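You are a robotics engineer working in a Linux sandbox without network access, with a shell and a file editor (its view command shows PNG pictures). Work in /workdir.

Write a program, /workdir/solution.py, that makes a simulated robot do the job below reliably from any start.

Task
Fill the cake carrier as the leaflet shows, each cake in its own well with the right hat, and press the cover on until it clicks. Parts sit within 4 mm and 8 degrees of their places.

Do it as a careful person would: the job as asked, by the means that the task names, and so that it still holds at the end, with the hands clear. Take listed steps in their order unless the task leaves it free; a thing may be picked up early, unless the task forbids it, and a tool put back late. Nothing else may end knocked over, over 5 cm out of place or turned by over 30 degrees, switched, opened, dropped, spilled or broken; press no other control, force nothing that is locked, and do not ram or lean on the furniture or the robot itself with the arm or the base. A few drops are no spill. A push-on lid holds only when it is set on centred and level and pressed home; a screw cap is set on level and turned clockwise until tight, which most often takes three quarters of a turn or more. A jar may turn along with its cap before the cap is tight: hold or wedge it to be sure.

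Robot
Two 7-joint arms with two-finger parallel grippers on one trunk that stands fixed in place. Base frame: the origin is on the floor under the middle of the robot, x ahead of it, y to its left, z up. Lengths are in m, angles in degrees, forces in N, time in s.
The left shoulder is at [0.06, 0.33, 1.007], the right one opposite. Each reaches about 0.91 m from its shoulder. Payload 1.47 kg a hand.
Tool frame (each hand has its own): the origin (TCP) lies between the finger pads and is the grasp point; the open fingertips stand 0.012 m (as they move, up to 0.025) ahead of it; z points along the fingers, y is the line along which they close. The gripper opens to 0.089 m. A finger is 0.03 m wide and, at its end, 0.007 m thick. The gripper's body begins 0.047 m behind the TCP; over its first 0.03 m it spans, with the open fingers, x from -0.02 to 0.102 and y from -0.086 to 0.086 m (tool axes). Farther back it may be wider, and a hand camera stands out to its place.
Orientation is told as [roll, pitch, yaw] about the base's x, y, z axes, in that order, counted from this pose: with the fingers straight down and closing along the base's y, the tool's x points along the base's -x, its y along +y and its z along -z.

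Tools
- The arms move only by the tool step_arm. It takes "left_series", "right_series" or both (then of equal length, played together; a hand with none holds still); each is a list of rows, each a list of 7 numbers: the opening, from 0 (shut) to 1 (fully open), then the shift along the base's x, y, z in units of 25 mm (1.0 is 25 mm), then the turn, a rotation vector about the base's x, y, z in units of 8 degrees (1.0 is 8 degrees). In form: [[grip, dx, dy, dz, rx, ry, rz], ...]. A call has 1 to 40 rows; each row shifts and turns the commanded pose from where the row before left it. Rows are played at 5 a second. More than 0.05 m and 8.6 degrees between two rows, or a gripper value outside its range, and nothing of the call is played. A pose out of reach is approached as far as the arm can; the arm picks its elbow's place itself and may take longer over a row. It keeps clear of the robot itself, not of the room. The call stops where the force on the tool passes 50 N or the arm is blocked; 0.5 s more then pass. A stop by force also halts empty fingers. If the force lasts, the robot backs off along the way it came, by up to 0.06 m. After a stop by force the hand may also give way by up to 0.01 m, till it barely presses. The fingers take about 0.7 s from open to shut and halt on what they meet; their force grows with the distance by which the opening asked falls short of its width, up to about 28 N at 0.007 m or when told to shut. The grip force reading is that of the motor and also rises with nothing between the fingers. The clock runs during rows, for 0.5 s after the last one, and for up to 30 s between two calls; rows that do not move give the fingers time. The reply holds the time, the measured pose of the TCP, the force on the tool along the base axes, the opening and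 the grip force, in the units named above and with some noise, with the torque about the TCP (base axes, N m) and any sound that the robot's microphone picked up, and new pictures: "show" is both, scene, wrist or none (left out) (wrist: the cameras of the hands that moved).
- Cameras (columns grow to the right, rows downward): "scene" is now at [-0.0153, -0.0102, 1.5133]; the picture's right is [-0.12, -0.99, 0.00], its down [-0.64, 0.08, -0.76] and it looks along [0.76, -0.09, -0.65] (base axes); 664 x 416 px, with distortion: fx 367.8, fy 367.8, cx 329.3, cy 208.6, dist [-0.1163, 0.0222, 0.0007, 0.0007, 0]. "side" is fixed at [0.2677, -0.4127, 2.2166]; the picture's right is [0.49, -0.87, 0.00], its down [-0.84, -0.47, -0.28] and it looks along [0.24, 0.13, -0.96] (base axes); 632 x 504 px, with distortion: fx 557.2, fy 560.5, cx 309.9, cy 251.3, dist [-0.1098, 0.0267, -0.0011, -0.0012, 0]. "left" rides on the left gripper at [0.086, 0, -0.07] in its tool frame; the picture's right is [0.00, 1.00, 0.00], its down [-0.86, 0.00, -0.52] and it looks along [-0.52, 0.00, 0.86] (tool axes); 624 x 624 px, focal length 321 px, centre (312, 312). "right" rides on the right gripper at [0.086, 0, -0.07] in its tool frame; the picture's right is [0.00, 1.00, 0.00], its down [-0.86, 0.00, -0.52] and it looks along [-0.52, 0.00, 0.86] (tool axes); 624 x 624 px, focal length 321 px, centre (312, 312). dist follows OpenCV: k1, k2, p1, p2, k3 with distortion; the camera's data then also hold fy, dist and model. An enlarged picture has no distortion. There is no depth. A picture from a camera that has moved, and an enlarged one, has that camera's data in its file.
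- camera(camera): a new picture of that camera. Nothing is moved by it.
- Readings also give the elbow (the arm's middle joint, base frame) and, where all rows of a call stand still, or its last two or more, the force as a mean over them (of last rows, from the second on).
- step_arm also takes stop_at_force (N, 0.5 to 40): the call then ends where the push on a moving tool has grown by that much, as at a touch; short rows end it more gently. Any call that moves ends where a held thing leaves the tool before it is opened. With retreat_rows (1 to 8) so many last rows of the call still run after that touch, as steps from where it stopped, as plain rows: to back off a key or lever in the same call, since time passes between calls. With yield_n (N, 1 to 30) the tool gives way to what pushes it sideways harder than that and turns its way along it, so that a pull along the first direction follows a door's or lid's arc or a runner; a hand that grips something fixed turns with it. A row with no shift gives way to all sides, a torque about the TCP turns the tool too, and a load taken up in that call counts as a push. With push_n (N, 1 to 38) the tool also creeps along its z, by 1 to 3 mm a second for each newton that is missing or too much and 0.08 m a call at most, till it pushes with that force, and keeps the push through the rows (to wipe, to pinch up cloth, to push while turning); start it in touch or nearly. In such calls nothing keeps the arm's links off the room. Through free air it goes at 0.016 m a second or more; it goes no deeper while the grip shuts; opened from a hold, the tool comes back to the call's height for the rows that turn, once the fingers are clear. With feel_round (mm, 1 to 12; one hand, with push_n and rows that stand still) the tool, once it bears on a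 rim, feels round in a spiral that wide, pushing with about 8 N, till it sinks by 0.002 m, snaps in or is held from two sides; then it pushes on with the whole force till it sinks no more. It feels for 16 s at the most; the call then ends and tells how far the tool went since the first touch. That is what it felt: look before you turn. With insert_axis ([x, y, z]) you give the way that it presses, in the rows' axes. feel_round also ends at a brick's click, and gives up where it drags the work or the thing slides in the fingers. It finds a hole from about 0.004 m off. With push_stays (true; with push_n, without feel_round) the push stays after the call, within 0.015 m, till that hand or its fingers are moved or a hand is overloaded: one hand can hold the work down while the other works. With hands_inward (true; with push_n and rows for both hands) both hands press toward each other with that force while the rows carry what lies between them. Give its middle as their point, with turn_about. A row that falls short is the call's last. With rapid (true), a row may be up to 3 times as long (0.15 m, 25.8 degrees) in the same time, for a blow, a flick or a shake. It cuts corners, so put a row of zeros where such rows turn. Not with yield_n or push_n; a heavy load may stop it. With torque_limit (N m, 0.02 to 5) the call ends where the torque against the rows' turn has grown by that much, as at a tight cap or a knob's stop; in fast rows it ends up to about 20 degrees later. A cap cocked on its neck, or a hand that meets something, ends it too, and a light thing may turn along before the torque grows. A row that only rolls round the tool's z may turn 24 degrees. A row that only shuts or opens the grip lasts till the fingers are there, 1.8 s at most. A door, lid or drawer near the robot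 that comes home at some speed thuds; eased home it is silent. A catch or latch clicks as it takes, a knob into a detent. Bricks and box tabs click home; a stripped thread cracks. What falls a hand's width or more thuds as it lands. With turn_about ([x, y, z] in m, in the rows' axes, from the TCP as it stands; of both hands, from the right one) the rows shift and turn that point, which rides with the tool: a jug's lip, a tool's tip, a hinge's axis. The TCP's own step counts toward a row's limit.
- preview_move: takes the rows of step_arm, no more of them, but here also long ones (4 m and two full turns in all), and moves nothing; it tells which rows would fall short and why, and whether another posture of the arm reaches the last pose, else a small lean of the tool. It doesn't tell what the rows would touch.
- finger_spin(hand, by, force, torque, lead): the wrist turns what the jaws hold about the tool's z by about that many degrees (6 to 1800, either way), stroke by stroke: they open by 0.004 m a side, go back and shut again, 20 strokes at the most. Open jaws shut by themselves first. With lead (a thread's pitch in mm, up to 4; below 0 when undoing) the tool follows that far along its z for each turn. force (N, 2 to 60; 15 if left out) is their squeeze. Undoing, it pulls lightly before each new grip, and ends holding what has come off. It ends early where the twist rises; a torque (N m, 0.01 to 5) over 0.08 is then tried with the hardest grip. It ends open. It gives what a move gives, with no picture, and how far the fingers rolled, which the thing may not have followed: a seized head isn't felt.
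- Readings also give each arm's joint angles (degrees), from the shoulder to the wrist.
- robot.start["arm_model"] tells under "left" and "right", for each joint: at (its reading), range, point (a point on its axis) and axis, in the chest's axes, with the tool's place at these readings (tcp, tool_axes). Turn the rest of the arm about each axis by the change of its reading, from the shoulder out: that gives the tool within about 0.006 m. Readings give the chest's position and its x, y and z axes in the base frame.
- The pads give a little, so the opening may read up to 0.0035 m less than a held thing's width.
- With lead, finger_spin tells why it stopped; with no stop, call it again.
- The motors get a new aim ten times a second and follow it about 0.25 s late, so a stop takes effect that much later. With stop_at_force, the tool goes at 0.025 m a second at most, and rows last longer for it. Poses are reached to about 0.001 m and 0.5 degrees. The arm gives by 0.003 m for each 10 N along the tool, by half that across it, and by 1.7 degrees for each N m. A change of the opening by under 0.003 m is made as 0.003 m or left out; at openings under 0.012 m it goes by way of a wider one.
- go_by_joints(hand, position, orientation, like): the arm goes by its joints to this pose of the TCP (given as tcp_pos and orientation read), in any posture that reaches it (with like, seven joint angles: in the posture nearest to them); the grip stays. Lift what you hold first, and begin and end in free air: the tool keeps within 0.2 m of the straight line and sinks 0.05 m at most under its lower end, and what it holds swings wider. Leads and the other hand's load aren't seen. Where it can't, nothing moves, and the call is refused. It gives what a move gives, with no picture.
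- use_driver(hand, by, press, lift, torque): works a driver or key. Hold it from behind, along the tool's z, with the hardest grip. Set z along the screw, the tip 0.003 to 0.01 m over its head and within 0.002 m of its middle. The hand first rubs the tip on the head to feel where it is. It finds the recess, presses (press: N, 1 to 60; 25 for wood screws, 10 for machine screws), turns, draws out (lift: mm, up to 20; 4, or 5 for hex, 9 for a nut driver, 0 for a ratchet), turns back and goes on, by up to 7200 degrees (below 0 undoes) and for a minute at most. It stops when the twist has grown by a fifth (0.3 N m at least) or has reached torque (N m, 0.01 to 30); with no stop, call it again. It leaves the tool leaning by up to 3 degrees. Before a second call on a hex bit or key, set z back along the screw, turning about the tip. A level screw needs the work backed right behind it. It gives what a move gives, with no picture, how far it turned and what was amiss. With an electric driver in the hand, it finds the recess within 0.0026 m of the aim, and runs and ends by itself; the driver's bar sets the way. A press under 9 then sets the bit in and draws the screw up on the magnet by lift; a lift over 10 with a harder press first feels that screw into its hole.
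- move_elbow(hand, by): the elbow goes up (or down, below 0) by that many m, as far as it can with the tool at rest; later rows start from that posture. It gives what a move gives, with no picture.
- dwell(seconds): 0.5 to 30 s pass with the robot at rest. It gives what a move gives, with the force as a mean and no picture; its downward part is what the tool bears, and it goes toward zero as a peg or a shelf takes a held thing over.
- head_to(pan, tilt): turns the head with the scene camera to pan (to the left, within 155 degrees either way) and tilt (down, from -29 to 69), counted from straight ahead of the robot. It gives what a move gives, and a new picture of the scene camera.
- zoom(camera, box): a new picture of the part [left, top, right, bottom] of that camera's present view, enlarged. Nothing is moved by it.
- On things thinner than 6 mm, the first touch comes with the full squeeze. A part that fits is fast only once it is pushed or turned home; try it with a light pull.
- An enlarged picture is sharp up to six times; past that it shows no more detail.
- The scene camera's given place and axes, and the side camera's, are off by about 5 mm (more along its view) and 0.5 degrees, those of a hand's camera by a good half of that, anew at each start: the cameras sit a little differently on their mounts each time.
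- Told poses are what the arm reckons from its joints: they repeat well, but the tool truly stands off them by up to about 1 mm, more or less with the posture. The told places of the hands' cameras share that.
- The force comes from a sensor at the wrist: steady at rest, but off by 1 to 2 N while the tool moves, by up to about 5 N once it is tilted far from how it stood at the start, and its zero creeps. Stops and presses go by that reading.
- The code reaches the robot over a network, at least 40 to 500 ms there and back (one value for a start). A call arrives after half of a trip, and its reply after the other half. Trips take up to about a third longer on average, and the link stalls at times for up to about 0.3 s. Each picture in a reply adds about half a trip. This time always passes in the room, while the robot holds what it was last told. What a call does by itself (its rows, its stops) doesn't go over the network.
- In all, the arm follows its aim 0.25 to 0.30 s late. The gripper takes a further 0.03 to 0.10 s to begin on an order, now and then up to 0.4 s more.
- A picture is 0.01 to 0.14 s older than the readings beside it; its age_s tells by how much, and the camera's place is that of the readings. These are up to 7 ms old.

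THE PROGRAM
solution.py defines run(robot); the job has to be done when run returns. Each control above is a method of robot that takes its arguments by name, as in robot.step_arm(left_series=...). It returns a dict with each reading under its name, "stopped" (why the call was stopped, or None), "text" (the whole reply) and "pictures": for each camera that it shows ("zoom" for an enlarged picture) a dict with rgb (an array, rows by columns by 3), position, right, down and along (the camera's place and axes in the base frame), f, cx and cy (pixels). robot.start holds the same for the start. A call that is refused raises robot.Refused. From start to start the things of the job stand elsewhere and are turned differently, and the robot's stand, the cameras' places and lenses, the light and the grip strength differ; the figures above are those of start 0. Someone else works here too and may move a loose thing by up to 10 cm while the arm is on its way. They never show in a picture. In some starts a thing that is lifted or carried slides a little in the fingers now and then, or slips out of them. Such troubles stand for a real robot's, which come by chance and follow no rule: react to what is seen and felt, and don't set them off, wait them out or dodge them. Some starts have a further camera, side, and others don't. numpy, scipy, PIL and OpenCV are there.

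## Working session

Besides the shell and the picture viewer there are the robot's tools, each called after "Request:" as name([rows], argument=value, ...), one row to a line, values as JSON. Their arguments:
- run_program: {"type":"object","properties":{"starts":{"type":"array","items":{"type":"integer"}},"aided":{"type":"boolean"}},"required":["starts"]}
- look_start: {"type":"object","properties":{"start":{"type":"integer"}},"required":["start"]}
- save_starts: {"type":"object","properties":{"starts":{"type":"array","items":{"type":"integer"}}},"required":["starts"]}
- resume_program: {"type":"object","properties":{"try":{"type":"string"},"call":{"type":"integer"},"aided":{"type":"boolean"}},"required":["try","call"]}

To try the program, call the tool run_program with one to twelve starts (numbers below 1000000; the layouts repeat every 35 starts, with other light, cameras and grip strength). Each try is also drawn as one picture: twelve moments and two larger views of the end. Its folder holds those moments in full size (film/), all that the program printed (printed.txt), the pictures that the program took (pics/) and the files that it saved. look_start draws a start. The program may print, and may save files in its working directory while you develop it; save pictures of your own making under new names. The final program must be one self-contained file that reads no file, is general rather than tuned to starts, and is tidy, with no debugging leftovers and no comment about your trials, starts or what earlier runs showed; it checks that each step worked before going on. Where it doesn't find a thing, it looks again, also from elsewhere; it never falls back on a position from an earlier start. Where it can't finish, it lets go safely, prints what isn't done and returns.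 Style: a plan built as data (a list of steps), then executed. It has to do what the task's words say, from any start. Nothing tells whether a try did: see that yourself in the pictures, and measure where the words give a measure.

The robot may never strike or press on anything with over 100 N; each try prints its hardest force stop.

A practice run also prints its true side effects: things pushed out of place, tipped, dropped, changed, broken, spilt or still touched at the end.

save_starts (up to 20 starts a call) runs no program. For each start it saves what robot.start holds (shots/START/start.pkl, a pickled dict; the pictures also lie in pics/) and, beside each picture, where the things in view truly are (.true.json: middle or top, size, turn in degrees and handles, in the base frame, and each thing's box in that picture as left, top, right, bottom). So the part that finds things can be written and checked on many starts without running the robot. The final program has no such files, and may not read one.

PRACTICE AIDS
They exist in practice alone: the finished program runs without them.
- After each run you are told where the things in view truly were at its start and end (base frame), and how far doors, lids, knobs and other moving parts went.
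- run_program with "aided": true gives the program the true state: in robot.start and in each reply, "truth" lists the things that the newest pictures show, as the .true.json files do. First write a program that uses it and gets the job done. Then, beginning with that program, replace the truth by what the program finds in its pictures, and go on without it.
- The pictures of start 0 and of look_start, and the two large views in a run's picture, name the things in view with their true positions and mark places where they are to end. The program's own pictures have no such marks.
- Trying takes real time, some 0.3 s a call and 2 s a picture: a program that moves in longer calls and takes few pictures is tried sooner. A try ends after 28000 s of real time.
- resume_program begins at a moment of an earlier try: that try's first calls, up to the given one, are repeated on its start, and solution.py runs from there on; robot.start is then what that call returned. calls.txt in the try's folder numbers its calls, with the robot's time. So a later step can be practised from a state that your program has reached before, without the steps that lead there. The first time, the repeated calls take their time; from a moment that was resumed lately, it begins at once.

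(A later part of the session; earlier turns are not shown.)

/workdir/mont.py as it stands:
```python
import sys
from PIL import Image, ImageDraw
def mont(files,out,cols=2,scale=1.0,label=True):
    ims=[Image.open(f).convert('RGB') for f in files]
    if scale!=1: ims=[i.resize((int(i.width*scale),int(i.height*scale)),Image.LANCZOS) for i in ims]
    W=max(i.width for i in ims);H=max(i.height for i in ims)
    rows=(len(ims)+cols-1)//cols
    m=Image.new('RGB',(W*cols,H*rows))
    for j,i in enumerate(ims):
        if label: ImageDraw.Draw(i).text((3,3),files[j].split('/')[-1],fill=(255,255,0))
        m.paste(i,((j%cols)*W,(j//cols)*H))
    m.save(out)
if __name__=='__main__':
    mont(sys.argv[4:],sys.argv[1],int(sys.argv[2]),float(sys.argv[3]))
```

```bash
cd /workdir && cat src/b_view.py; cat devtail.py
```

```text
# ---------------------------------------------------------------- pictures

# Ranges of log(red / green), of log(blue / green) and of brightness, and the softness of the first two.
COLOURS = {
    "wood": ((0.05, 0.4), (-0.7, -0.24), (60, 999), 0.07),
    "block": ((0.19, 0.32), (-0.6, -0.3), (90, 999), 0.035),
    "teal": ((-9, -0.25), (-0.42, 0.1), (20, 999), 0.12),
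    "pale teal": ((-9, -0.08), (-0.45, 0.1), (20, 999), 0.06),
    "white": ((-0.1, 0.07), (-0.21, 0.12), (80, 999), 0.04),
    "cream": ((-0.02, 0.135), (-0.45, -0.1), (110, 999), 0.03),
    "paper": ((0.02, 0.125), (-0.34, -0.17), (80, 999), 0.02),
    "dark": ((-9, 9), (-9, 9), (-99, 75), 0.1),
    "chocolate": ((0.1, 0.62), (-0.8, -0.1), (-99, 85), 0.06),
    "red velvet": ((0.72, 9), (-0.8, 0.25), (20, 999), 0.15),
    "lemon": ((0.0, 0.65), (-9, -0.68), (60, 999), 0.12),
    "gold": ((0.0, 0.65), (-9, -0.68), (60, 999), 0.12),
    "pink": ((0.3, 0.95), (-0.08, 0.6), (45, 999), 0.1),
    "green": ((-9, -0.15), (-9, -0.42), (25, 999), 0.12),
    "blue": ((-9, -0.08), (0.15, 9), (25, 999), 0.1),
}


def within(value, limits, soft):
    return np.clip(np.minimum(value - limits[0], limits[1] - value) / (2 * soft) + 0.5, 0, 1)


def likeness(rgb, colour):
    """How well colours match a named one, from 0 to 1."""
    redness, blueness, brightness, soft = COLOURS[colour]
    r, g, b = np.moveaxis(rgb + 8, -1, 0)
    return (within(np.log(r / g), redness, soft) * within(np.log(b / g), blueness, soft)
            * within(np.maximum(np.maximum(r, g), b) - 8, brightness, 20))


def specks(rgb):
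    """Where small dark spots lie on wood, from 0 to 1."""
    around = cv2.medianBlur(np.uint8(np.clip(rgb, 0, 255)), 9).astype(np.float32)
    depth = 1 - (rgb[..., 0] + 8) / (around[..., 0] + 8)
    return cv2.dilate(np.clip(depth * 5 - 0.75, 0, 1) * likeness(around, "wood"), np.ones((5, 5)))


def wood_gains(picture):
    """The gains that give the table top its standard colour."""
    pixels = np.asarray(picture["rgb"], np.float32)[::4, ::4].reshape(-1, 3)
    pixels = pixels[pixels[:, 1] > 60]
    warmth = (pixels[:, 0] - pixels[:, 2]) / (pixels[:, 0] + pixels[:, 2])
    level = np.percentile(warmth, 88)
    for _ in range(4):
        wood = np.abs(warmth - level) < 0.05
        level = np.median(warmth[wood])
    return np.float32((170, 142, 92)) / np.median(pixels[wood], 0)


def sample(image, pixels):
    at = np.clip(pixels - 0.5, -10, 5000).astype(np.float32)
    return cv2.remap(image, at[..., 0], at[..., 1], cv2.INTER_LINEAR)


class View:
    """A colour-corrected picture with its camera and a mask of where it shows the room."""

    def __init__(self, picture, gains):
        self.rgb = np.asarray(picture["rgb"], np.float32) * gains
        axes = np.array([picture[name] for name in ("right", "down", "along")]).T
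        self.pose = frame(axes, picture["position"])
        self.tool = None
        self.focal = np.array([picture["f"], picture.get("fy", picture["f"])])
        self.centre = np.array([picture["cx"], picture["cy"]])
        self.dist = picture.get("dist")
        self.open = np.ones(self.rgb.shape[:2], np.float32)
        self.maps = {}

    @property
    def eye(self):
        return self.pose[:3, 3]

    def project(self, points):
        local = (points - self.eye) @ self.pose[:3, :3]
        xy = local[..., :2] / np.maximum(local[..., 2:], 1e-4)
        if self.dist is not None:
            r2 = np.minimum((xy ** 2).sum(-1, keepdims=True), 2.0)
            xy = xy * (1 + self.dist[0] * r2 + self.dist[1] * r2 ** 2)
        return xy * self.focal + self.centre

    def copy(self):
        twin = copy.copy(self)
        twin.open = self.open.copy()
        return twin

    def hide(self, points):
        """Mask out what a convex body covers."""
        pixels = np.clip(self.project(points), -3000, 3000).astype(np.int32)
        cv2.fillConvexPoly(self.open, cv2.convexHull(pixels), 0)

    def colour(self, name):
        if name not in self.maps:
            self.maps[name] = specks(self.rgb) if name == "speck" else likeness(self.rgb, name)
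        return self.maps[name]


def sweep(views, probes, centre, half, cell, yaws):
    """Slide and turn probes (colour, weight, points) over the table; gives score, yaw and place for each cell."""
    reach = int(max(norm(points[:, :2]).max() for _, _, points in probes) / cell) + 2
    nx, ny = (2 * int(h / cell) + 1 for h in half)
    xs = centre[0] + (np.arange(nx + 2 * reach) - reach - nx // 2) * cell
    ys = centre[1] + (np.arange(ny + 2 * reach) - reach - ny // 2) * cell
    plane = np.stack([*np.meshgrid(xs, ys, indexing="ij"), np.zeros((len(xs), len(ys)))], -1)
    probes = [(name, weight, points, np.round(points[:, 2] / cell) * cell) for name, weight, points in probes]
    layers = {}
    for z in {z for *_, heights in probes for z in heights}:
        pixels = [view.project(plane + Z * (TABLE_Z + z)) for view in views]
        seen = [sample(view.open, at) for view, at in zip(views, pixels)]
        for name in {name for name, *_, heights in probes if z in heights}:
            total = sum(sample(view.colour(name), at) * s for view, at, s in zip(views, pixels, seen))
            layers[name, z] = total / np.maximum(sum(seen), 1)
    best, best_yaw = np.full((nx, ny), -9, np.float32), np.zeros((nx, ny))
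    for yaw in yaws:
        score = np.zeros((nx, ny), np.float32)
        for name, weight, points, heights in probes:
            cells = np.rint(apply(turn(Z, yaw), points)[:, :2] / cell).astype(int) + reach
            part = np.zeros_like(score)
            for (i, j), z in zip(cells, heights):
                part += layers[name, z][i:i + nx, j:j + ny]
            score += part * (weight / len(points))
        best_yaw[score > best] = yaw
        best = np.maximum(best, score)
    return best, best_yaw, plane[reach:-reach, reach:-reach, :2]


@dataclass
class Edge:
    """The border of a colour: the outline of convex points, or (with a side) a loop through them.

    With normals, only the stretches count whose surface faces the camera by more than the least cosine.
    """
    colour: str
    points: np.ndarray
    side: int = 0
    normals: np.ndarray = None
    least: float = 0.1

    def trace(self, view, pose):
        """Points along the border as the view shows it, and the picture's directions out of the colour."""
        placed = apply(pose, self.points)
        pixels = view.project(placed)
        a = np.arange(len(pixels)) if self.side else cv2.convexHull(np.float32(pixels), returnPoints=False)[:, 0]
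        b = np.roll(a, -1)
        lengths = norm(pixels[b] - pixels[a]) + 1e-9
        if self.normals is not None:
            facing = (unit(view.eye - placed) * (self.normals @ pose[:3, :3].T)).sum(1)
            lengths *= facing[a] + facing[b] > 2 * self.least
        ends = np.cumsum(lengths)
        count = int(min(ends[-1] / 3, 100))
        along = (np.arange(count) + 0.5) * ends[-1] / max(count, 1)
        k = np.searchsorted(ends, along)
        rest = ((ends[k] - along) / lengths[k])[:, None]
        way = (pixels[b] - pixels[a])[k] / lengths[k, None]
        points = rest * self.points[a[k]] + (1 - rest) * self.points[b[k]]
        return points, way[:, ::-1] * (1, -1) * (self.side or 1)

    def match(self, view, pose, reach):
        """For each visible point: the point, its direction, where its border is (NaN if nowhere), metres a pixel."""
        points, out = self.trace(view, pose)
        pixels = view.project(apply(pose, points))
        if len(points):
            shown = sample(view.open, pixels[:, None] + out[:, None] * np.c_[[-2, 2]]).min(1) > 0.99
            points, out, pixels = points[shown], out[shown], pixels[shown]
        if not len(points):
            return None
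        scale = norm(apply(pose, points) - view.eye) / view.focal[0]
        span = int(max(reach / scale.mean(), 2)) + 3
        offsets = np.arange(-span, span + 1.0)
        across = pixels[:, None] + out[:, None] * offsets[:, None]
        rgb, inside = sample(view.rgb, across), sample(view.colour(self.colour), across)
        falls = np.maximum(inside[:, :-4], inside[:, 1:-3]) - np.minimum(inside[:, 3:-1], inside[:, 4:])
        contrast = norm(rgb[:, 2:] - rgb[:, :-2])
        strength = np.sqrt(contrast[:, 1:-1]) * np.maximum(falls, 0) * (1 - 0.4 * np.abs(offsets[2:-2]) / span)
        rows, best = np.arange(len(points)), strength.argmax(1)
        before, peak, after = (contrast[rows, best + i] for i in range(3))
        fine = np.clip((after - before) / np.maximum(2 * (2 * peak - before - after), 1e-3), -0.7, 0.7)
        found = np.where((falls[rows, best] > 0.25) & (peak > 8), offsets[best + 2] + fine, np.nan)
        return points, out, (pixels * out).sum(1) + found, scale


def fit(views, edges, pose, slack, reaches=(0.006, 0.004, 0.002, 0.001), axes=np.eye(3)):
    """Move a pose until its edges lie on those in the pictures; gives the pose and the share of edges found.

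    slack says how far it may go: along three axes (m) and about them (degrees).
    """
    def moved(step):
        step = step * slack
        spin = Rotation.from_rotvec(axes @ step[3:], degrees=True).as_matrix()
        return frame(spin @ pose[:3, :3], pose[:3, 3] + axes @ step[:3])

    def misses(step):
        at = moved(step)
        return np.concatenate([((view.project(apply(at, points)) * out).sum(1) - border) * scale
                               for view, points, out, border, scale in matches])

    step, share = np.zeros(6), 0.0
    for reach in reaches:
        found = [(view, edge.match(view, moved(step), reach)) for view in views for edge in edges]
        matches = [(view, *match) for view, match in found if match]
        if not matches:
            return pose, 0.0
        noise = np.concatenate([match[-1] for match in matches]) + 0.0003
        for tolerance in np.geomspace(reach, reach / 3, 4):
            miss = misses(step)
            good = np.isfinite(miss)
            slopes = np.stack([(misses(step + 0.01 * one) - miss) / 0.01 for one in np.eye(6)], 1)[good]
            weights = (1 / (1 + (miss / np.maximum(tolerance, noise / 2)) ** 2) ** 2 / noise ** 2)[good]
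            normal = slopes.T * weights
            step -= np.linalg.solve(normal @ slopes + np.eye(6), normal @ miss[good] + step)
        share = np.sum(np.abs(np.nan_to_num(misses(step), nan=1.0)) < 1.2 * noise) / max(len(noise), 50)
    return moved(step), share

# ======================= DEV instrumentation
import pickle as _pk, time as _tm, traceback as _tb, os as _os
np.set_printoptions(precision=4,suppress=True,linewidth=170)
_LOG=open('log.txt','w',buffering=1); _T={'truth':[],'t':0,'n':0,'v':0}
def log(*a): print(f"[{_T['n']} {_T['t']:.0f}s]",*a,file=_LOG)
_print=print
def print(*a,**k):
    if 'file' in k: return _print(*a,**k)
    _print(f"[{_T['n']} {_T['t']:.0f}s]",*a); log('PRINT',*a)
class _Proxy:
    def __init__(s,r): s._r=r; s.start=r.start; s.Refused=r.Refused
    def __getattr__(s,n):
        f=getattr(s._r,n)
        def g(**k):
            r=f(**k); _T['n']+=1; _T['t']=r.get('time_s',_T['t'])
            if r.get('truth'):
                _T['truth']=r['truth']; K=_T.setdefault('K',{})
                for t in r['truth']:
                    if t['name'].split()[-1] in('cover','base','block','sheet','leaflet'):
                        if t['name'] in K and norm(np.subtract(K[t['name']],t['centre']))>.006 and not _T.get('last'): log('  MOVED',t['name'],K[t['name']],t['centre'])
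                        K[t['name']]=t['centre']
            h=[l for l in r['text'].split('\n') if 'heard' in l]
            if r.get('stopped') or h: log('  !',n,str(r.get('stopped'))[:110],h,[r.get(x+'_contact_force') for x in('left','right')])
            return r
        return g
_NM={'base':'carrier base','insert':'insert','cover':'cover','block':'block','cake':'cake','hat':'hat pick','leaflet':'leaflet','sheet':'sheet'}
_U={'base':.011,'insert':.021,'cover':.071,'block':.012,'cake':.023,'hat':.016,'leaflet':0,'sheet':.002}
def _err(th):
    c=apply(th.pose,[[0,0,_U[th.kind]]])[0]; T=[t for t in _T['truth'] if _NM[th.kind] in t['name'] and th.colour in t['name']]
    s=f"{th} q{th.share:.2f} at {c.round(3)} tilt {tilt(th.pose):.0f}"
    if T:
        t=min(T,key=lambda t:norm(c-t['centre'])); s+=f" err {((c-t['centre'])*1000).round(1)} ttilt {t['tilt']}"
        if th.shape.turns==2: s+=f" dyaw {(heading(th.pose[:,0])-t['yaw']+45)%90-45:.1f}"
    return s
def _save(view,th,tag):
    _T['v']+=1; im=np.ascontiguousarray(np.clip(view.rgb*(0.6+0.4*view.open[...,None]),0,255).astype(np.uint8))
    for e in th.shape.edges:
        p,_=e.trace(view,th.pose)
        if len(p):
            for u in view.project(apply(th.pose,p)):
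                if np.abs(u).max()<2000: cv2.circle(im,(int(u[0]),int(u[1])),1,(255,0,255),-1)
    _os.makedirs('v',exist_ok=True); n=f"v/{_T['n']:04d}_{tag}_{str(th).replace(' ','_')}"
    cv2.imwrite(n+'.jpg',im[:,:,::-1])
    _pk.dump(dict(rgb=np.clip(view.rgb,0,255).astype(np.uint8),pose=view.pose,tool=view.tool,focal=view.focal,centre=view.centre,open=view.open.astype(np.uint8),thing=(th.kind,th.colour,th.pose),truth=_T['truth']),open(n+'.pkl','wb'))
def _wrap(cls,name,after=None,before=None):
    f=getattr(cls,name)
    def g(s,*a,**k):
        if before: before(s,*a,**k)
        r=f(s,*a,**k)
        if after: after(r,s,*a,**k)
        return r
    setattr(cls,name,g)
def _d(p): return f"{p.hand.name} lean {tilt(p.grip.pose@FINGERS_DOWN):.0f} w{p.grip.width} cost {p.cost:.1f} tool-tilt {tilt(p.pose@FINGERS_DOWN):.0f}" if p and p.cost<np.inf else 'NONE'
def _sees(r,s,th,*views,slack=None):
    if slack is FREE_SLACK: _T['vs']=views; return
    if not r and th not in s.room.things and sys._getframe(3).f_code.co_name=='review' and sys._getframe(3).f_locals['least']: return
    log('  sees',r,_err(th)); _save(views[0],th,'sees' if r else 'MISS')
import sys
def _lc0(s,g): _T['vs']=None; _T['ins']=[]
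def _lc(r,s,g):
    log('  closer',g,g.middle.round(3),len(_T['ins']),[_err(t) for t in r])
    for k,v in enumerate(_T['ins']): _save(v,r[0] if r else g,'closer' if len(_T['ins'])==1 else f'stereo{k}')
_wrap(Job,'look_closer',_lc,_lc0)
_wrap(Job,'inspect',lambda r,s,*a,**k:r and _T.setdefault('ins',[]).append(r))
_wrap(Job,'dig_out',None,lambda s,t:(log('DIG OUT',t),_dump(s,'dig')))
_wrap(Job,'sees',_sees)
_wrap(Job,'search',lambda r,s,*a,**k:[log('  found',_err(t)) for t in r])
_wrap(Job,'read_recipe',lambda r,s,*a:log('recipe',r))
_wrap(Job,'survey',None,lambda s:log('SURVEY'))
_wrap(Job,'review',None,lambda s:log('REVIEW'))
_wrap(Job,'let_go',None,lambda s:log('LET GO'))
def _dump(s,tag): _os.makedirs('st',exist_ok=True); _pk.dump(dict(table=s.room.table,things=[(t.kind,t.colour,t.pose) for t in s.room.things],homes={n:h.home for n,h in s.hands.items()},joints={n:h.joints for n,h in s.hands.items()},plan=[(x.kind,x.colour,s.plan.index(x.host) if x.host else None,x.seat,s.room.things.index(x.thing) if x.thing in s.room.things else None) for x in s.plan],start={k:v for k,v in s.robot.start.items()} if tag=='insert' else None),open(f"st/{_T['n']:04d}_{tag}.pkl",'wb'))
_wrap(Job,'do',None,lambda s,st:(log('DO',st),_dump(s,st.kind)))
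_wrap(Room,'transfer',lambda r,s,th,goal:log(f'  transfer {th} {th.middle.round(3)} {r[0]:.1f}',_d(r[1]),'' if r[2] is goal or r[2] is None else f'via {r[2].pose[:3,3].round(3)}'))
_wrap(Hand,'lower',lambda r,s,pose,f:log(f"  lower short {r*1000:.1f} xy {((s.pose-pose)[:2,3]*1000).round(1)} ang {angle(s.pose,pose):.1f} F {s.read('contact_force')} w {s.read('width')}"))
_wrap(Hand,'calibrate',lambda r,s,p:log('  calib',s.name,((s.mount-s.told_mount)[:3,3]*1000).round(1),s.gains))
_wrap(Job,'release',None,lambda s,a:s.load.thing.kind=='cover' and log('  release w',s.load.hand.read('width')))
_wrap(Job,'set_aside',None,lambda s,t:log('SET ASIDE',t))
_wrap(Job,'holding',lambda r,s:(not r) and log('  NOT HOLDING',s.load.hand.read('width'),s.load.hand.read('finger_force')))
_wrap(Job,'hold_down',lambda r,s,b,p:log('  HOLD DOWN',_d(p),p.pose[:3,3],p.hand.read('contact_force'),((p.hand.aim-p.hand.pose)[:3,3]*1000).round(1)))
_wrap(Room,'clearing',lambda r,s,*a:log('  CLEARING',r[0],r[1] and (r[1].pose[:3,3],heading(r[1].pose[:,0]))))
def _go(r,s,q,splits=4):
    if splits==4 and np.abs(s.joints-q).max()>.15: log('  POSTURE OFF',s.name,np.degrees(q).round(),np.degrees(s.joints-q).round())
_wrap(Hand,'go',_go)
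_wrap(Arm,'route',lambda r,s,*a:len(a)>4 and log('  route eased',s.name,len(r),a[4]))
def _cu(r,s,hand,th): _T['view']=r
_wrap(Job,'close_up',_cu)
def _mh0(s): _T['g']=s.load.grip.pose
def _mh(r,s):
    L=s.load; d=inverse(L.grip.pose)@_T['g']; c=lambda g:apply(inverse(g),[[0,0,_U[L.thing.kind]]])[0]
    log('  hold',r,_err(L.thing),'shift',((c(L.grip.pose)-c(_T['g']))*1000).round(1),Rotation.from_matrix(d[:3,:3]).as_rotvec(degrees=True).round(1),'w',L.hand.read('width'),L.hand.read('finger_force')); _save(_T['view'],L.thing,'hold' if r else 'MISShold')
_wrap(Job,'measure_hold',_mh,_mh0)
_find=find
def find(views,part,centre,half,count):
    r=_find(views,part,centre,half,count)
    if half[0]>.1: log('  guesses',part,[(t.middle.round(3).tolist(),round(float(t.share),2)) for t in r])
    return r
_ft=find_table
def find_table(v):
    r=_ft(v); log('table',r[0][:3,3],r[1]); return r
_run=run
def run(robot):
    t=_tm.time()
    try: _run(_Proxy(robot))
    except Exception: _print(_tb.format_exc()[-1500:])
    _print(f"calls {_T['n']} sim {_T['t']:.0f}s real {_tm.time()-t:.0f}s cpu {_tm.process_time():.0f}s mem {__import__('resource').getrusage(0).ru_maxrss//1000}")
TRIES=int(4)
```

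```bash
cd /workdir && cat dd.py && cat ed.py && cat sim.sh && ls runs | tail -20 && ls runs/044_start700/v | grep -i base
```

```text
import pickle,glob,time,sys,os
import numpy as np, cv2
np.set_printoptions(precision=4,suppress=True,linewidth=170)
for _f in sorted(glob.glob('/workdir/src/*.py')): exec(compile(open(_f).read(),_f,'exec'))
exec(open('/workdir/dl.py').read().replace('    import __main__ as M\n','').replace('M.View','View2').replace('M.',''))
def pads(w,P=(0.0072,0.015,0.0015,0)):
    th,xw,ch,dz=P; tip=tip_ahead(w)+dz; h=w/2
    side=np.array([(-xw,h,tip-.034),(-xw,h,tip-ch),(-xw+ch,h,tip),(xw-ch,h,tip),(xw,h+.002,tip-.0004),(xw,h+th,tip-.0004),(xw,h+th,tip-.016)])
    return [Edge('dark',side*(1,s,1)) for s in(1,-1)]
_V=View
def View2(pic,g,c=np.eye(4)):
    v=_V(pic,g); v.pose=c@v.pose; return v
def cal(d,hand,tags=('insert','base','hat','cover','cake','s0','s1','s2','s3')):
    vs=[]
    for sh in d['shots']:
        if sh['hand']==hand and sh['tag'] in tags: vs.append(View2(sh['pic'],wood_gains(sh['pic']),inverse(sh['pose']))); w=sh['width']
    return fit(vs,pads(w),np.eye(4),(.004,.004,.004,.3,.3,.3),reaches=(.01,.006,.003,.0015,.001))[0]
def prep(d,bias=(-.00125,0,.00205)):
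    C={h:cal(d,h)@shift(*bias) for h in('left','right')}
    G={h:np.mean([wood_gains(sh['pic']) for sh in d['shots'] if sh['hand']==h and sh['tag'][0]=='s'],0) for h in C}
    for sh in d['shots']:
        T=sh['pose']; v=sh['v']=View2(sh['pic'],G[sh['hand']],T@inverse(C[sh['hand']])@inverse(T))
        w=sh['width']/2; tip=tip_ahead(2*w)
        for s in(1,-1):
            v.hide(apply(T,grid((-.017,.017),(s*(w-.001),s*(w+.014)),(tip+.001,tip-.05))))
            v.hide(apply(T,np.vstack([grid((-.017,.022),(s*(w+.001),s*(w+.03)),tip-.037),grid((-.017,.022),(s*.012,s*.1),-.058)])))
        v.hide(apply(T,grid((-.03,.027),(-.1,.1),(-.046,-.06))))
def load(only=None):
    D=fixed(only)
    for d in D.values(): prep(d)
    return D
def tpose(t): return planar(*t['centre'][:2],t['yaw'],t['centre'][2]-t['size'][2]/2)
def views(d,*tags): return [x['v'] for x in d['shots'] if x['tag'] in tags]
def truths(d,name): return [t for t in d['truth'] if name in t['name']]
def over(v,P,rad,items,size=380,gain=1.0):
    """items: (edges,pose,col)"""
    P=np.array(P,float); im=np.ascontiguousarray(np.clip(crop(v,v.rgb*gain,P,rad,size),0,255).astype(np.uint8))
    u=v.project(P); k=rad*v.focal[0]/norm(P-v.eye)
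    for E,p,col in items:
        for e in E:
            pts,_=e.trace(v,p)
            if len(pts):
                for x in (v.project(apply(p,pts))-u)*size/2/k+size/2: cv2.circle(im,(int(x[0]),int(x[1])),0,col,-1)
    return im
SURVEYS=[0,1,2,3,5,6,7,8,9,11,12,13,14,18]
def each(L=SURVEYS):
    for s in L: yield s,load((s,))[s]
def lv(f):
    d=pickle.load(open(f,'rb')); v=View.__new__(View); v.rgb=d['rgb'].astype(np.float32); v.pose=d['pose']; v.tool=d['tool']; v.focal=d['focal']; v.centre=d['centre']; v.open=d['open'].astype(np.float32); v.dist=None; v.maps={}
    return v,Thing(*d['thing']),d['truth']
class FakeRobot:
    class Refused(Exception): pass
    def __init__(s,start): s.start=start
def state(f):
    d=pickle.load(open(f,'rb')); st=d['start'] or pickle.load(open(sorted(glob.glob(os.path.dirname(f)+'/*insert.pkl'))[0],'rb'))['start']
    job=Job(FakeRobot(st)); job.room.table=d['table']; job.room.things=[Thing(*t) for t in d['things']]; job.room.found={'cover','leaflet'}; job.base=next(t for t in job.room.things if t.kind=='base')
    for n,h in job.hands.items():
        h.home=d['homes'][n]; h.q=d['joints'][n]
    for k,c,host,seat,th in d['plan']:
        job.plan.append(Step(k,c,job.plan[host] if host is not None else None,seat,job.room.things[th] if th is not None else None))
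    job.base=job.plan[0].thing
    return job
def truth(s):
    import json
    T={}
    for f in glob.glob(f'shots/{s}/pics/*.true.json')+glob.glob(f'shots/{s}/*.true.json'):
        d=json.load(open(f)); d=d if isinstance(d,list) else d.get('things',d)
        for t in d: T[t['name'],tuple(t['centre'])]=t
    return list(T.values())
def sub(f,a,b):
    import glob
    f=glob.glob(f'/workdir/src/{f}_*.py')[0] if len(f)==1 else f
    s=open(f).read(); assert s.count(a)==1,(f,a,s.count(a)); open(f,'w').write(s.replace(a,b))
export OMP_NUM_THREADS=1 OPENBLAS_NUM_THREADS=1; (timeout ${3:-560} python t_sim.py 0 2 $1 $2 >/tmp/s0 2>&1 & timeout ${3:-560} python t_sim.py 1 2 $1 $2 >/tmp/s1 2>&1; wait); cat /tmp/s0 /tmp/s1
042_start34
043_start700
043_start702
043_start704
043_start705
043_start706
043_start708
043_start709
043_start711
043_start713
043_start714
043_start716
043_start719
044_start700
044_start708
044_start711
044_start713
045_start711
046_start711
047_start711
0016_sees_base.jpg
0016_sees_base.pkl
0057_MISS_base.jpg
0057_MISS_base.pkl
0079_sees_base.jpg
0079_sees_base.pkl
0120_MISS_base.jpg
0120_MISS_base.pkl
0142_sees_base.jpg
0142_sees_base.pkl
0183_MISS_base.jpg
0183_MISS_base.pkl
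0205_sees_base.jpg
0205_sees_base.pkl
0249_sees_base.jpg
0249_sees_base.pkl
0646_sees_base.jpg
0646_sees_base.pkl
0661_sees_base.jpg
0661_sees_base.pkl
```

```bash
cd /workdir && cat t_sim.py && cat stats.py && cat /tmp/ev.py && cat /tmp/m42.py
```

```text
"""offline plan simulation with ideal hands: t_sim.py part nparts seed0 nseeds   (seed 0 = real layouts)"""
from dd import *
TB=pickle.load(open('tables.pkl','rb'))
if not os.path.exists('F.pkl'): pickle.dump({**pickle.load(open('/tmp/F0.pkl','rb')),**pickle.load(open('/tmp/F1.pkl','rb'))},open('F.pkl','wb'))
F=pickle.load(open('F.pkl','rb'))
OUT=[]
class IH(Hand):
    q=None
    @property
    def joints(s): return Hand.joints.fget(s) if s.q is None else s.q
    @property
    def pose(s): return Hand.pose.fget(s) if s.q is None else s.aim
    def go(s,q): s.q=q; s.aim=s.tool_pose(q)
    def line(s,pose,*a,**k):
        if np.abs(pose-s.aim).max()>1e-6:
            Q=s.solve(pose)
            if len(Q): s.q=Q[norm(Q-s.q).argmin()]
        s.aim=pose; return True
    def zoom(s,*a): return 1
    def read(s,w): return s.job.load.grip.width if w=='width' else Hand.read(s,w)
class IJ(Job):
    def sees(s,*a,**k): return True
    def review(s): pass
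    def draw_out(s,hat,r): s.hold_down(s.room.holder(hat),r.helper); return s.seize(hat,r)
    def holding(s): return True
    def measure_hold(s): s.load.thing.pose=s.load.hand.pose@inverse(s.load.grip.pose); return True
    def press(s): return True
    def hold_down(s,b,p):
        s.block_home=s.block_home or Place(b.pose,sink=.002); s.swing(p.hand,p.posture,0); p.hand.line(p.pose); OUT.append(f'[hold {p.hand.name} {p.cost:.1f}]')
    def survey(s): pass
    def pick(s,th,goal,*a):
        r=Job.pick(s,th,goal,*a); p=s.room.tried[-1]
        OUT.append(f"{p.hand.name[0]}{tilt(p.grip.pose@FINGERS_DOWN):.0f}"+{.015:'C',.003:'P'}.get(p.grip.width,'')+'!'*int(p.grip.cost>=AWKWARD)+('' if r is goal else '>')); return r
def free(th,things,table,m=.001):
    b=carried(th.pose,th.balls()); L=apply(inverse(table),b[:,:3])
    return (np.abs(L-(.375,0,0))<(.36,.585,1)).all() and Solids([x for t in things if t is not th for x in t.boxes()]).gap(b[None,:,:3],b[:,3])[0]>m
def build(s,seed):
    r=FakeRobot(pickle.load(open(f'shots/{s}/start.pkl','rb'))); job=IJ(r); room=job.room; room.table=TB[s]; yaw=heading(TB[s][:,0])
    for h in job.hands.values(): h.__class__=IH; h.job=job
    for h,y,lean in zip(job.hands.values(),(.38,-.42),(0,12)):
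        S=Solids(room.boxes(h)); h.home=min((h.posture(camera_pose(np.maximum(apply(TB[s],[[.15,y,.47]])[0],(.42,-9,0)),yaw+d,lean),hand_balls(FULL_WIDTH),S) for d in(0,12,-12)),key=lambda x:x[1])[0]; h.go(h.home)
    room.things=T=[Thing(*x) for x in F[s]]
    for k,cs in(('cake',FLAVOURS),('hat',HAT_COLOURS)):
        for c in cs:
            R=np.random.default_rng(s)
            for _ in range(2-sum(t.colour==c for t in T)):
                t=Thing(k,c)
                while t.pose is None or not free(t,T,room.table,.01): t.pose=planar(R.uniform(.45,.7),R.uniform(-.5,.3),R.uniform(0,360))@(HAT_LYING if k=='hat' else np.eye(4))
                T.append(t)
    if s==8: T.append(Thing('cover','',planar(.852,-.465,7)))
    for t in T:
        if t.shape.turns: t.pose=planar(*t.pose[:2,3],heading(t.pose[:,0]))
        if t.kind=='hat':
            t.pose=squared(t.pose); a=apply(t.pose,HAT_BAND)[:,2].min()-TABLE_Z
            if abs(a)<.008: t.pose=shift(z=-a)@t.pose
    if seed:
        R=np.random.default_rng(seed*100+s); hats=[t for t in T if t.kind=='hat']; T[:]=[t for t in T if t.kind!='hat']
        for t in [t for t in T if t.kind in('cover','base')]+[T[R.integers(len(T))]]:
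            if t.kind in('leaflet','block'): continue
            p=t.pose
            for _ in range(30):
                t.pose=shift(*R.uniform(-.06,.06,2))@planar(*p[:2,3],R.uniform(0,360),p[2,3])
                if free(t,T,room.table,.015): break
            else: t.pose=p
        block=next(t for t in T if t.kind=='block')
        for t in hats:
            while 1:
                c=apply(room.table,[[R.uniform(.02,.42),R.uniform(-.58,-.05),0]])[0]
                t.pose=planar(*c[:2],R.uniform(0,360))@HAT_LYING
                if free(t,T,room.table): break
            T.append(t)
    base=next(t for t in T if t.kind=='base')
    job.base=base; room.found={'cover','leaflet'}
    job.plan=make_plan(base,[('lemon','blue'),('chocolate','pink'),('red velvet','green'),('red velvet','green'),('chocolate','pink'),('lemon','blue')],*(h.shoulder for h in job.hands.values()))
    return job
if __name__=='__main__':
  part,n,s0,ns=map(int,sys.argv[1:5])
  for seed in range(s0,s0+ns):
    for s in SURVEYS[part::n]:
        job=build(s,seed); OUT.clear(); t0=time.time()
        if not job: continue
        try: job.work(); job.let_go(); res='ok'
        except Trouble as e: res='FAIL '+str(e)+str([b[0][:3,3] for b in job.room.kept_free])
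        print(seed,s,res,' '.join(OUT),f'{time.time()-t0:.0f}s',flush=True)
def draw(job,mark=None):
    im=np.full((600,750,3),255,np.uint8); U=lambda P:np.int32(np.c_[(.65-P[:,1])*500,(1.3-P[:,0])*500])
    cv2.polylines(im,[U(apply(job.room.table,[[0,-.6,0],[0,.6,0],[.75,.6,0],[.75,-.6,0]]))],True,(0,0,0))
    for t in job.room.things: cv2.polylines(im,[cv2.convexHull(U(t.hull()))],True,(0,0,255) if t is mark else (90,90,0))
    return im
import re,sys,glob,numpy as np
from collections import defaultdict
np.set_printoptions(precision=1,suppress=True,linewidth=170)
R=defaultdict(list); ev=[]
for f in sorted(sum((glob.glob(f'runs/{a}*/log.txt') for a in sys.argv[1:]),[])):
    kind=None; hold=False; L=open(f).read().split('\n')
    for i,l in enumerate(L):
        m=re.search(r'DO .*?(\w+)$',l)
        if m: kind=m[1]
        m=re.search(r'(hold|sees) (True|False) .*?(\w+) q([\d.]+) .*?tilt (\d+)(?: err \[(.*?)\] ttilt (\d+))?',l)
        if m:
            k=f"{m[1]} {m[3]} {'lie' if int(m[5])>40 else 'up'}"
            if m[2]=='True': R[k].append([float(m[4])*100,*(map(float,m[6].split()) if m[6] else [np.nan]*3),int(m[5])-int(m[7]) if m[7] else np.nan])
            else: ev.append((f[5:-8],l[:150]))
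        m=re.search(r'lower short (\S+)',l)
        if m and float(m[1])>2: ev.append((f[5:-8],kind,l[:110]))
        if 'POSTURE' in l or ('!' in l and 'force on the tool changed' not in l and 'snap' not in l): ev.append((f[5:-8],kind,l[:190]))
        if 'snap' in l: R['snap force'].append([float(x) for x in re.findall(r'-?[\d.]+',l[l.rindex('[['):])])
for k,x in sorted(R.items()):
    x=np.array(x); print(k,len(x),'min',np.nanmin(x,0),'med',np.nanmedian(x,0),'max',np.nanmax(x,0))
for e in ev: print(*e)
import glob,os,sys
from PIL import Image,ImageDraw
run=sys.argv[1]; starts=sys.argv[2:]
rows=[]
for s in starts:
    fs=sorted(glob.glob(f'/workdir/runs/{run}_start{s}/pics/*.png'),key=lambda f:int(os.path.basename(f).split('_')[0]))
    names=[os.path.basename(f) for f in fs]
    for k,n in enumerate(names):
        if k>8 and n.endswith('right.png') and names[k-1].endswith('zoom.png') and k+1<len(names) and names[k+1].endswith('left.png'):
            print(s,names[k-2:k+4]); rows.append((s,fs[k-2:k]+[fs[k],fs[k+1],fs[k+3]]))
w=330
for part in range(0,len(rows),5):
    r=rows[part:part+5]
    o=Image.new('RGB',(w*5,w*len(r)))
    for i,(s,fs) in enumerate(r):
        for j,f in enumerate(fs):
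            im=Image.open(f).convert('RGB').resize((w,w)); ImageDraw.Draw(im).text((4,4),f'{s} {os.path.basename(f)}',fill=(255,0,0)); o.paste(im,(j*w,i*w))
    o.save(f'/tmp/ev{part//5}.png')
import numpy as np
# base(x,y,yaw) insert(x,y,yaw) cover(x,y,yaw); lemon x2, blue x2, red x2, green x2, choc x2, pink x2 (mm)
D={25:((645,-144,101),(645,-144,-79),(645,-144,-79),[(700,-210),(592,-78)],[(700,-211),(592,-77)],[(607,-152),(685,-136)],[(607,-151),(685,-136)],[(670,-62),(622,-227)],[(622,-227),(670,-63)]),
26:((599,-135,-95),(599,-135,85),(599,-135,-95),[(633,-214),(566,-57)],[(566,-57),(633,-214)],[(560,-132),(640,-139)],[(641,-138),(560,-132)],[(646,-64),(554,-207)],[(646,-64),(554,-207)]),
27:((578,-71,-87),(578,-72,93),(578,-71,-87),[(533,3),(623,-145)],[(623,-145),(534,3)],[(538,-74),(618,-69)],[(618,-69),(538,-74)],[(614,7),(542,-149)],[(614,6),(543,-149)]),
28:((751,-114,-93),(751,-114,87),(751,-114,87),[(715,-37),(788,-192)],[(714,-38),(787,-192)],[(711,-113),(790,-116)],[(790,-116),(712,-113)],[(794,-40),(707,-189)],[(794,-41),(707,-188)]),
29:((593,36,2),(593,35,-178),(593,36,2),[(670,76),(520,-7)],[(520,-7),(669,76)],[(593,74),(594,-4)],[(593,74),(595,-3)],[(518,74),(671,-3)],[(672,-3),(517,74)]),
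30:((649,-100,-18),(649,-99,162),(649,-100,-18),[(734,-84),(564,-113)],[(564,-113),(735,-83)],[(661,-61),(636,-135)],[(662,-61),(636,-136)],[(590,-37),(710,-160)],[(590,-37),(710,-160)]),
31:((705,106,37),(706,106,-142),(705,106,-143),[(742,184),(671,28)],[(671,28),(743,184)],[(682,137),(730,73)],[(682,137),(730,73)],[(622,90),(788,121)],[(621,89),(789,120)]),
32:((695,-22,9),(695,-22,-171),(695,-22,-171),[(764,29),(626,-73)],[(765,29),(627,-73)],[(689,18),(701,-60)],[(702,-60),(690,17)],[(777,-50),(614,6)],[(614,6),(776,-50)]),
33:((718,-5,-93),(718,-4,-93),(718,-5,87),[(755,-83),(682,73)],[(683,73),(755,-84)],[(759,-7),(679,-3)],[(678,-3),(759,-7)],[(674,-77),(763,69)],[(674,-77),(763,68)]),
34:((577,84,-109),(577,83,-108),(577,84,-109),[(591,-3),(563,168)],[(564,168),(592,-2)],[(616,70),(539,95)],[(616,70),(539,95)],[(639,142),(515,23)],[(516,23),(640,142)])}
W={'lemon':[(76,40),(-76,-40)],'red':[(0,40),(0,-40)],'choc':[(-76,40),(76,-40)]}
for s,(b,i,c,*p) in D.items():
    a=np.radians(b[2]);R=np.array([[np.cos(a),np.sin(a)],[-np.sin(a),np.cos(a)]])
    off=lambda q,w:np.linalg.norm((np.array(q)-b[:2])@R.T-np.array(w)[:,None],axis=-1).min(1).max()
    yaw=lambda t:abs((t[2]-b[2]+90)%180-90)
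    print(s,'insert %.1f mm %d deg, cover %.1f mm %d deg'%(np.hypot(i[0]-b[0],i[1]-b[1]),yaw(i),np.hypot(c[0]-b[0],c[1]-b[1]),yaw(c)),
      'worst cake %.1f'%max(off(p[2*k],w) for k,w in enumerate(W.values())),'worst hat %.1f'%max(off(p[2*k+1],w) for k,w in enumerate(W.values())))
```

```bash
cd /workdir && python mont.py /tmp/m.png 3 0.6 runs/044_start700/v/0057_MISS_base.jpg runs/044_start700/v/0120_MISS_base.jpg runs/044_start700/v/0249_sees_base.jpg $(ls runs/044_start700/v/*hold_insert.jpg | head -3); grep -n "hold\|sees.*base" runs/044_start700/log.txt | head -20
```

```text
17:[16 29s]   sees True base q0.98 at [ 0.673 -0.088  0.751] tilt 0 err [-1.1 -0.2 -0. ] ttilt 0 dyaw -0.2
48:[55 105s]   hold True insert q1.01 at [ 0.672 -0.088  0.844] tilt 1 err [0.4 0.2 0. ] ttilt 0 dyaw -0.2 shift [-0.7  0.   1.3] [0.3 0.1 0.1] w 0.0601 27.8
49:[57 106s]   sees False base q0.34 at [ 0.673 -0.088  0.751] tilt 0 err [-1.1 -0.2 -0. ] ttilt 0 dyaw -0.2
52:[60 109s]   hold True insert q0.92 at [0.775 0.228 0.841] tilt 0 err [-0.4 -0.5 -0.7] ttilt 0 dyaw -0.3 shift [ 0.  -0.  -0.1] [-0.1  0.  -0. ] w 0.0601 27.6
66:[79 144s]   sees True base q0.98 at [ 0.673 -0.088  0.751] tilt 0 err [-1.1 -0.2 -0. ] ttilt 0 dyaw -0.2
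97:[118 220s]   hold True insert q0.95 at [ 0.674 -0.088  0.844] tilt 0 err [ 0.6 -0.4 -0.3] ttilt 0 dyaw -0.2 shift [0.1 0.1 1.4] [0.1 0.  0. ] w 0.0601 27.4
98:[120 222s]   sees False base q0.32 at [ 0.673 -0.088  0.751] tilt 0 err [-1.1 -0.2 -0. ] ttilt 0 dyaw -0.2
101:[123 226s]   hold True insert q0.85 at [0.774 0.229 0.841] tilt 1 err [ 0.5 -0.  -0.6] ttilt 0 dyaw 0.2 shift [-0.  0. -0.] [-0.1 -0.  -0. ] w 0.0601 27.8
116:[142 260s]   sees True base q0.99 at [ 0.673 -0.088  0.751] tilt 0 err [-1.2 -0.3 -0. ] ttilt 0 dyaw -0.2
147:[181 336s]   hold True insert q1.02 at [ 0.673 -0.088  0.844] tilt 1 err [-0.2 -0.5 -0.9] ttilt 0 dyaw 0.0 shift [-0.1  0.1  0.6] [-0.   0.2  0.1] w 0.0099 27.9
148:[183 337s]   sees False base q0.34 at [ 0.673 -0.088  0.751] tilt 0 err [-1.2 -0.3 -0. ] ttilt 0 dyaw -0.2
151:[186 340s]   hold True insert q0.89 at [0.774 0.229 0.841] tilt 1 err [ 0.1 -0.3 -1.1] ttilt 0 dyaw 0.1 shift [ 0. -0.  0.] [-0.  0. -0.] w 0.0099 27.9
165:[205 375s]   sees True base q0.98 at [ 0.673 -0.088  0.751] tilt 0 err [-1.1 -0.1 -0.1] ttilt 0 dyaw -0.2
197:[247 460s]   hold True insert q1.00 at [ 0.673 -0.088  0.845] tilt 1 err [ 0.  -0.3 -0.7] ttilt 0 dyaw -0.1 shift [ 0.3  0.  -0.5] [ 0.4  0.  -0. ] w 0.0601 27.9
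198:[249 461s]   sees True base q0.36 at [ 0.672 -0.088  0.751] tilt 0 err [-2.  -0.2 -0.1] ttilt 0 dyaw -0.4
208:[273 506s]   hold True lemon cake q0.74 at [ 0.717 -0.162  0.845] tilt 2 err [-0.7 -0.   1.1] ttilt 1 shift [ 0.4 -0.   1.8] [ 1.1 -0.6  1.4] w 0.0424 9.4
219:[299 550s]   hold True red velvet cake q0.75 at [ 0.711 -0.086  0.845] tilt 1 err [-2.1  0.7 -0.3] ttilt 1 shift [-1.1  0.1  2.4] [-0.1 -0.7 -1.4] w 0.0421 10.4
230:[325 593s]   hold True chocolate cake q0.85 at [ 0.636 -0.166  0.845] tilt 1 err [0.3 0.6 1.4] ttilt 1 shift [ 0.4 -0.   1.9] [-0.5 -0.7 -0.4] w 0.0421 8.8
239:[350 633s]   hold True chocolate cake q0.90 at [ 0.707 -0.01   0.844] tilt 1 err [-0.5  0.4  0.6] ttilt 0 shift [-1.1  0.1  2.6] [-0.4 -0.6 -2.1] w 0.0421 10.2
248:[373 672s]   hold True red velvet cake q0.86 at [ 0.632 -0.091  0.844] tilt 1 err [-1.1 -0.1 -0.1] ttilt 2 shift [-1.3  0.2  2.8] [-0.5 -0.4 -2. ] w 0.0421 9.4
```

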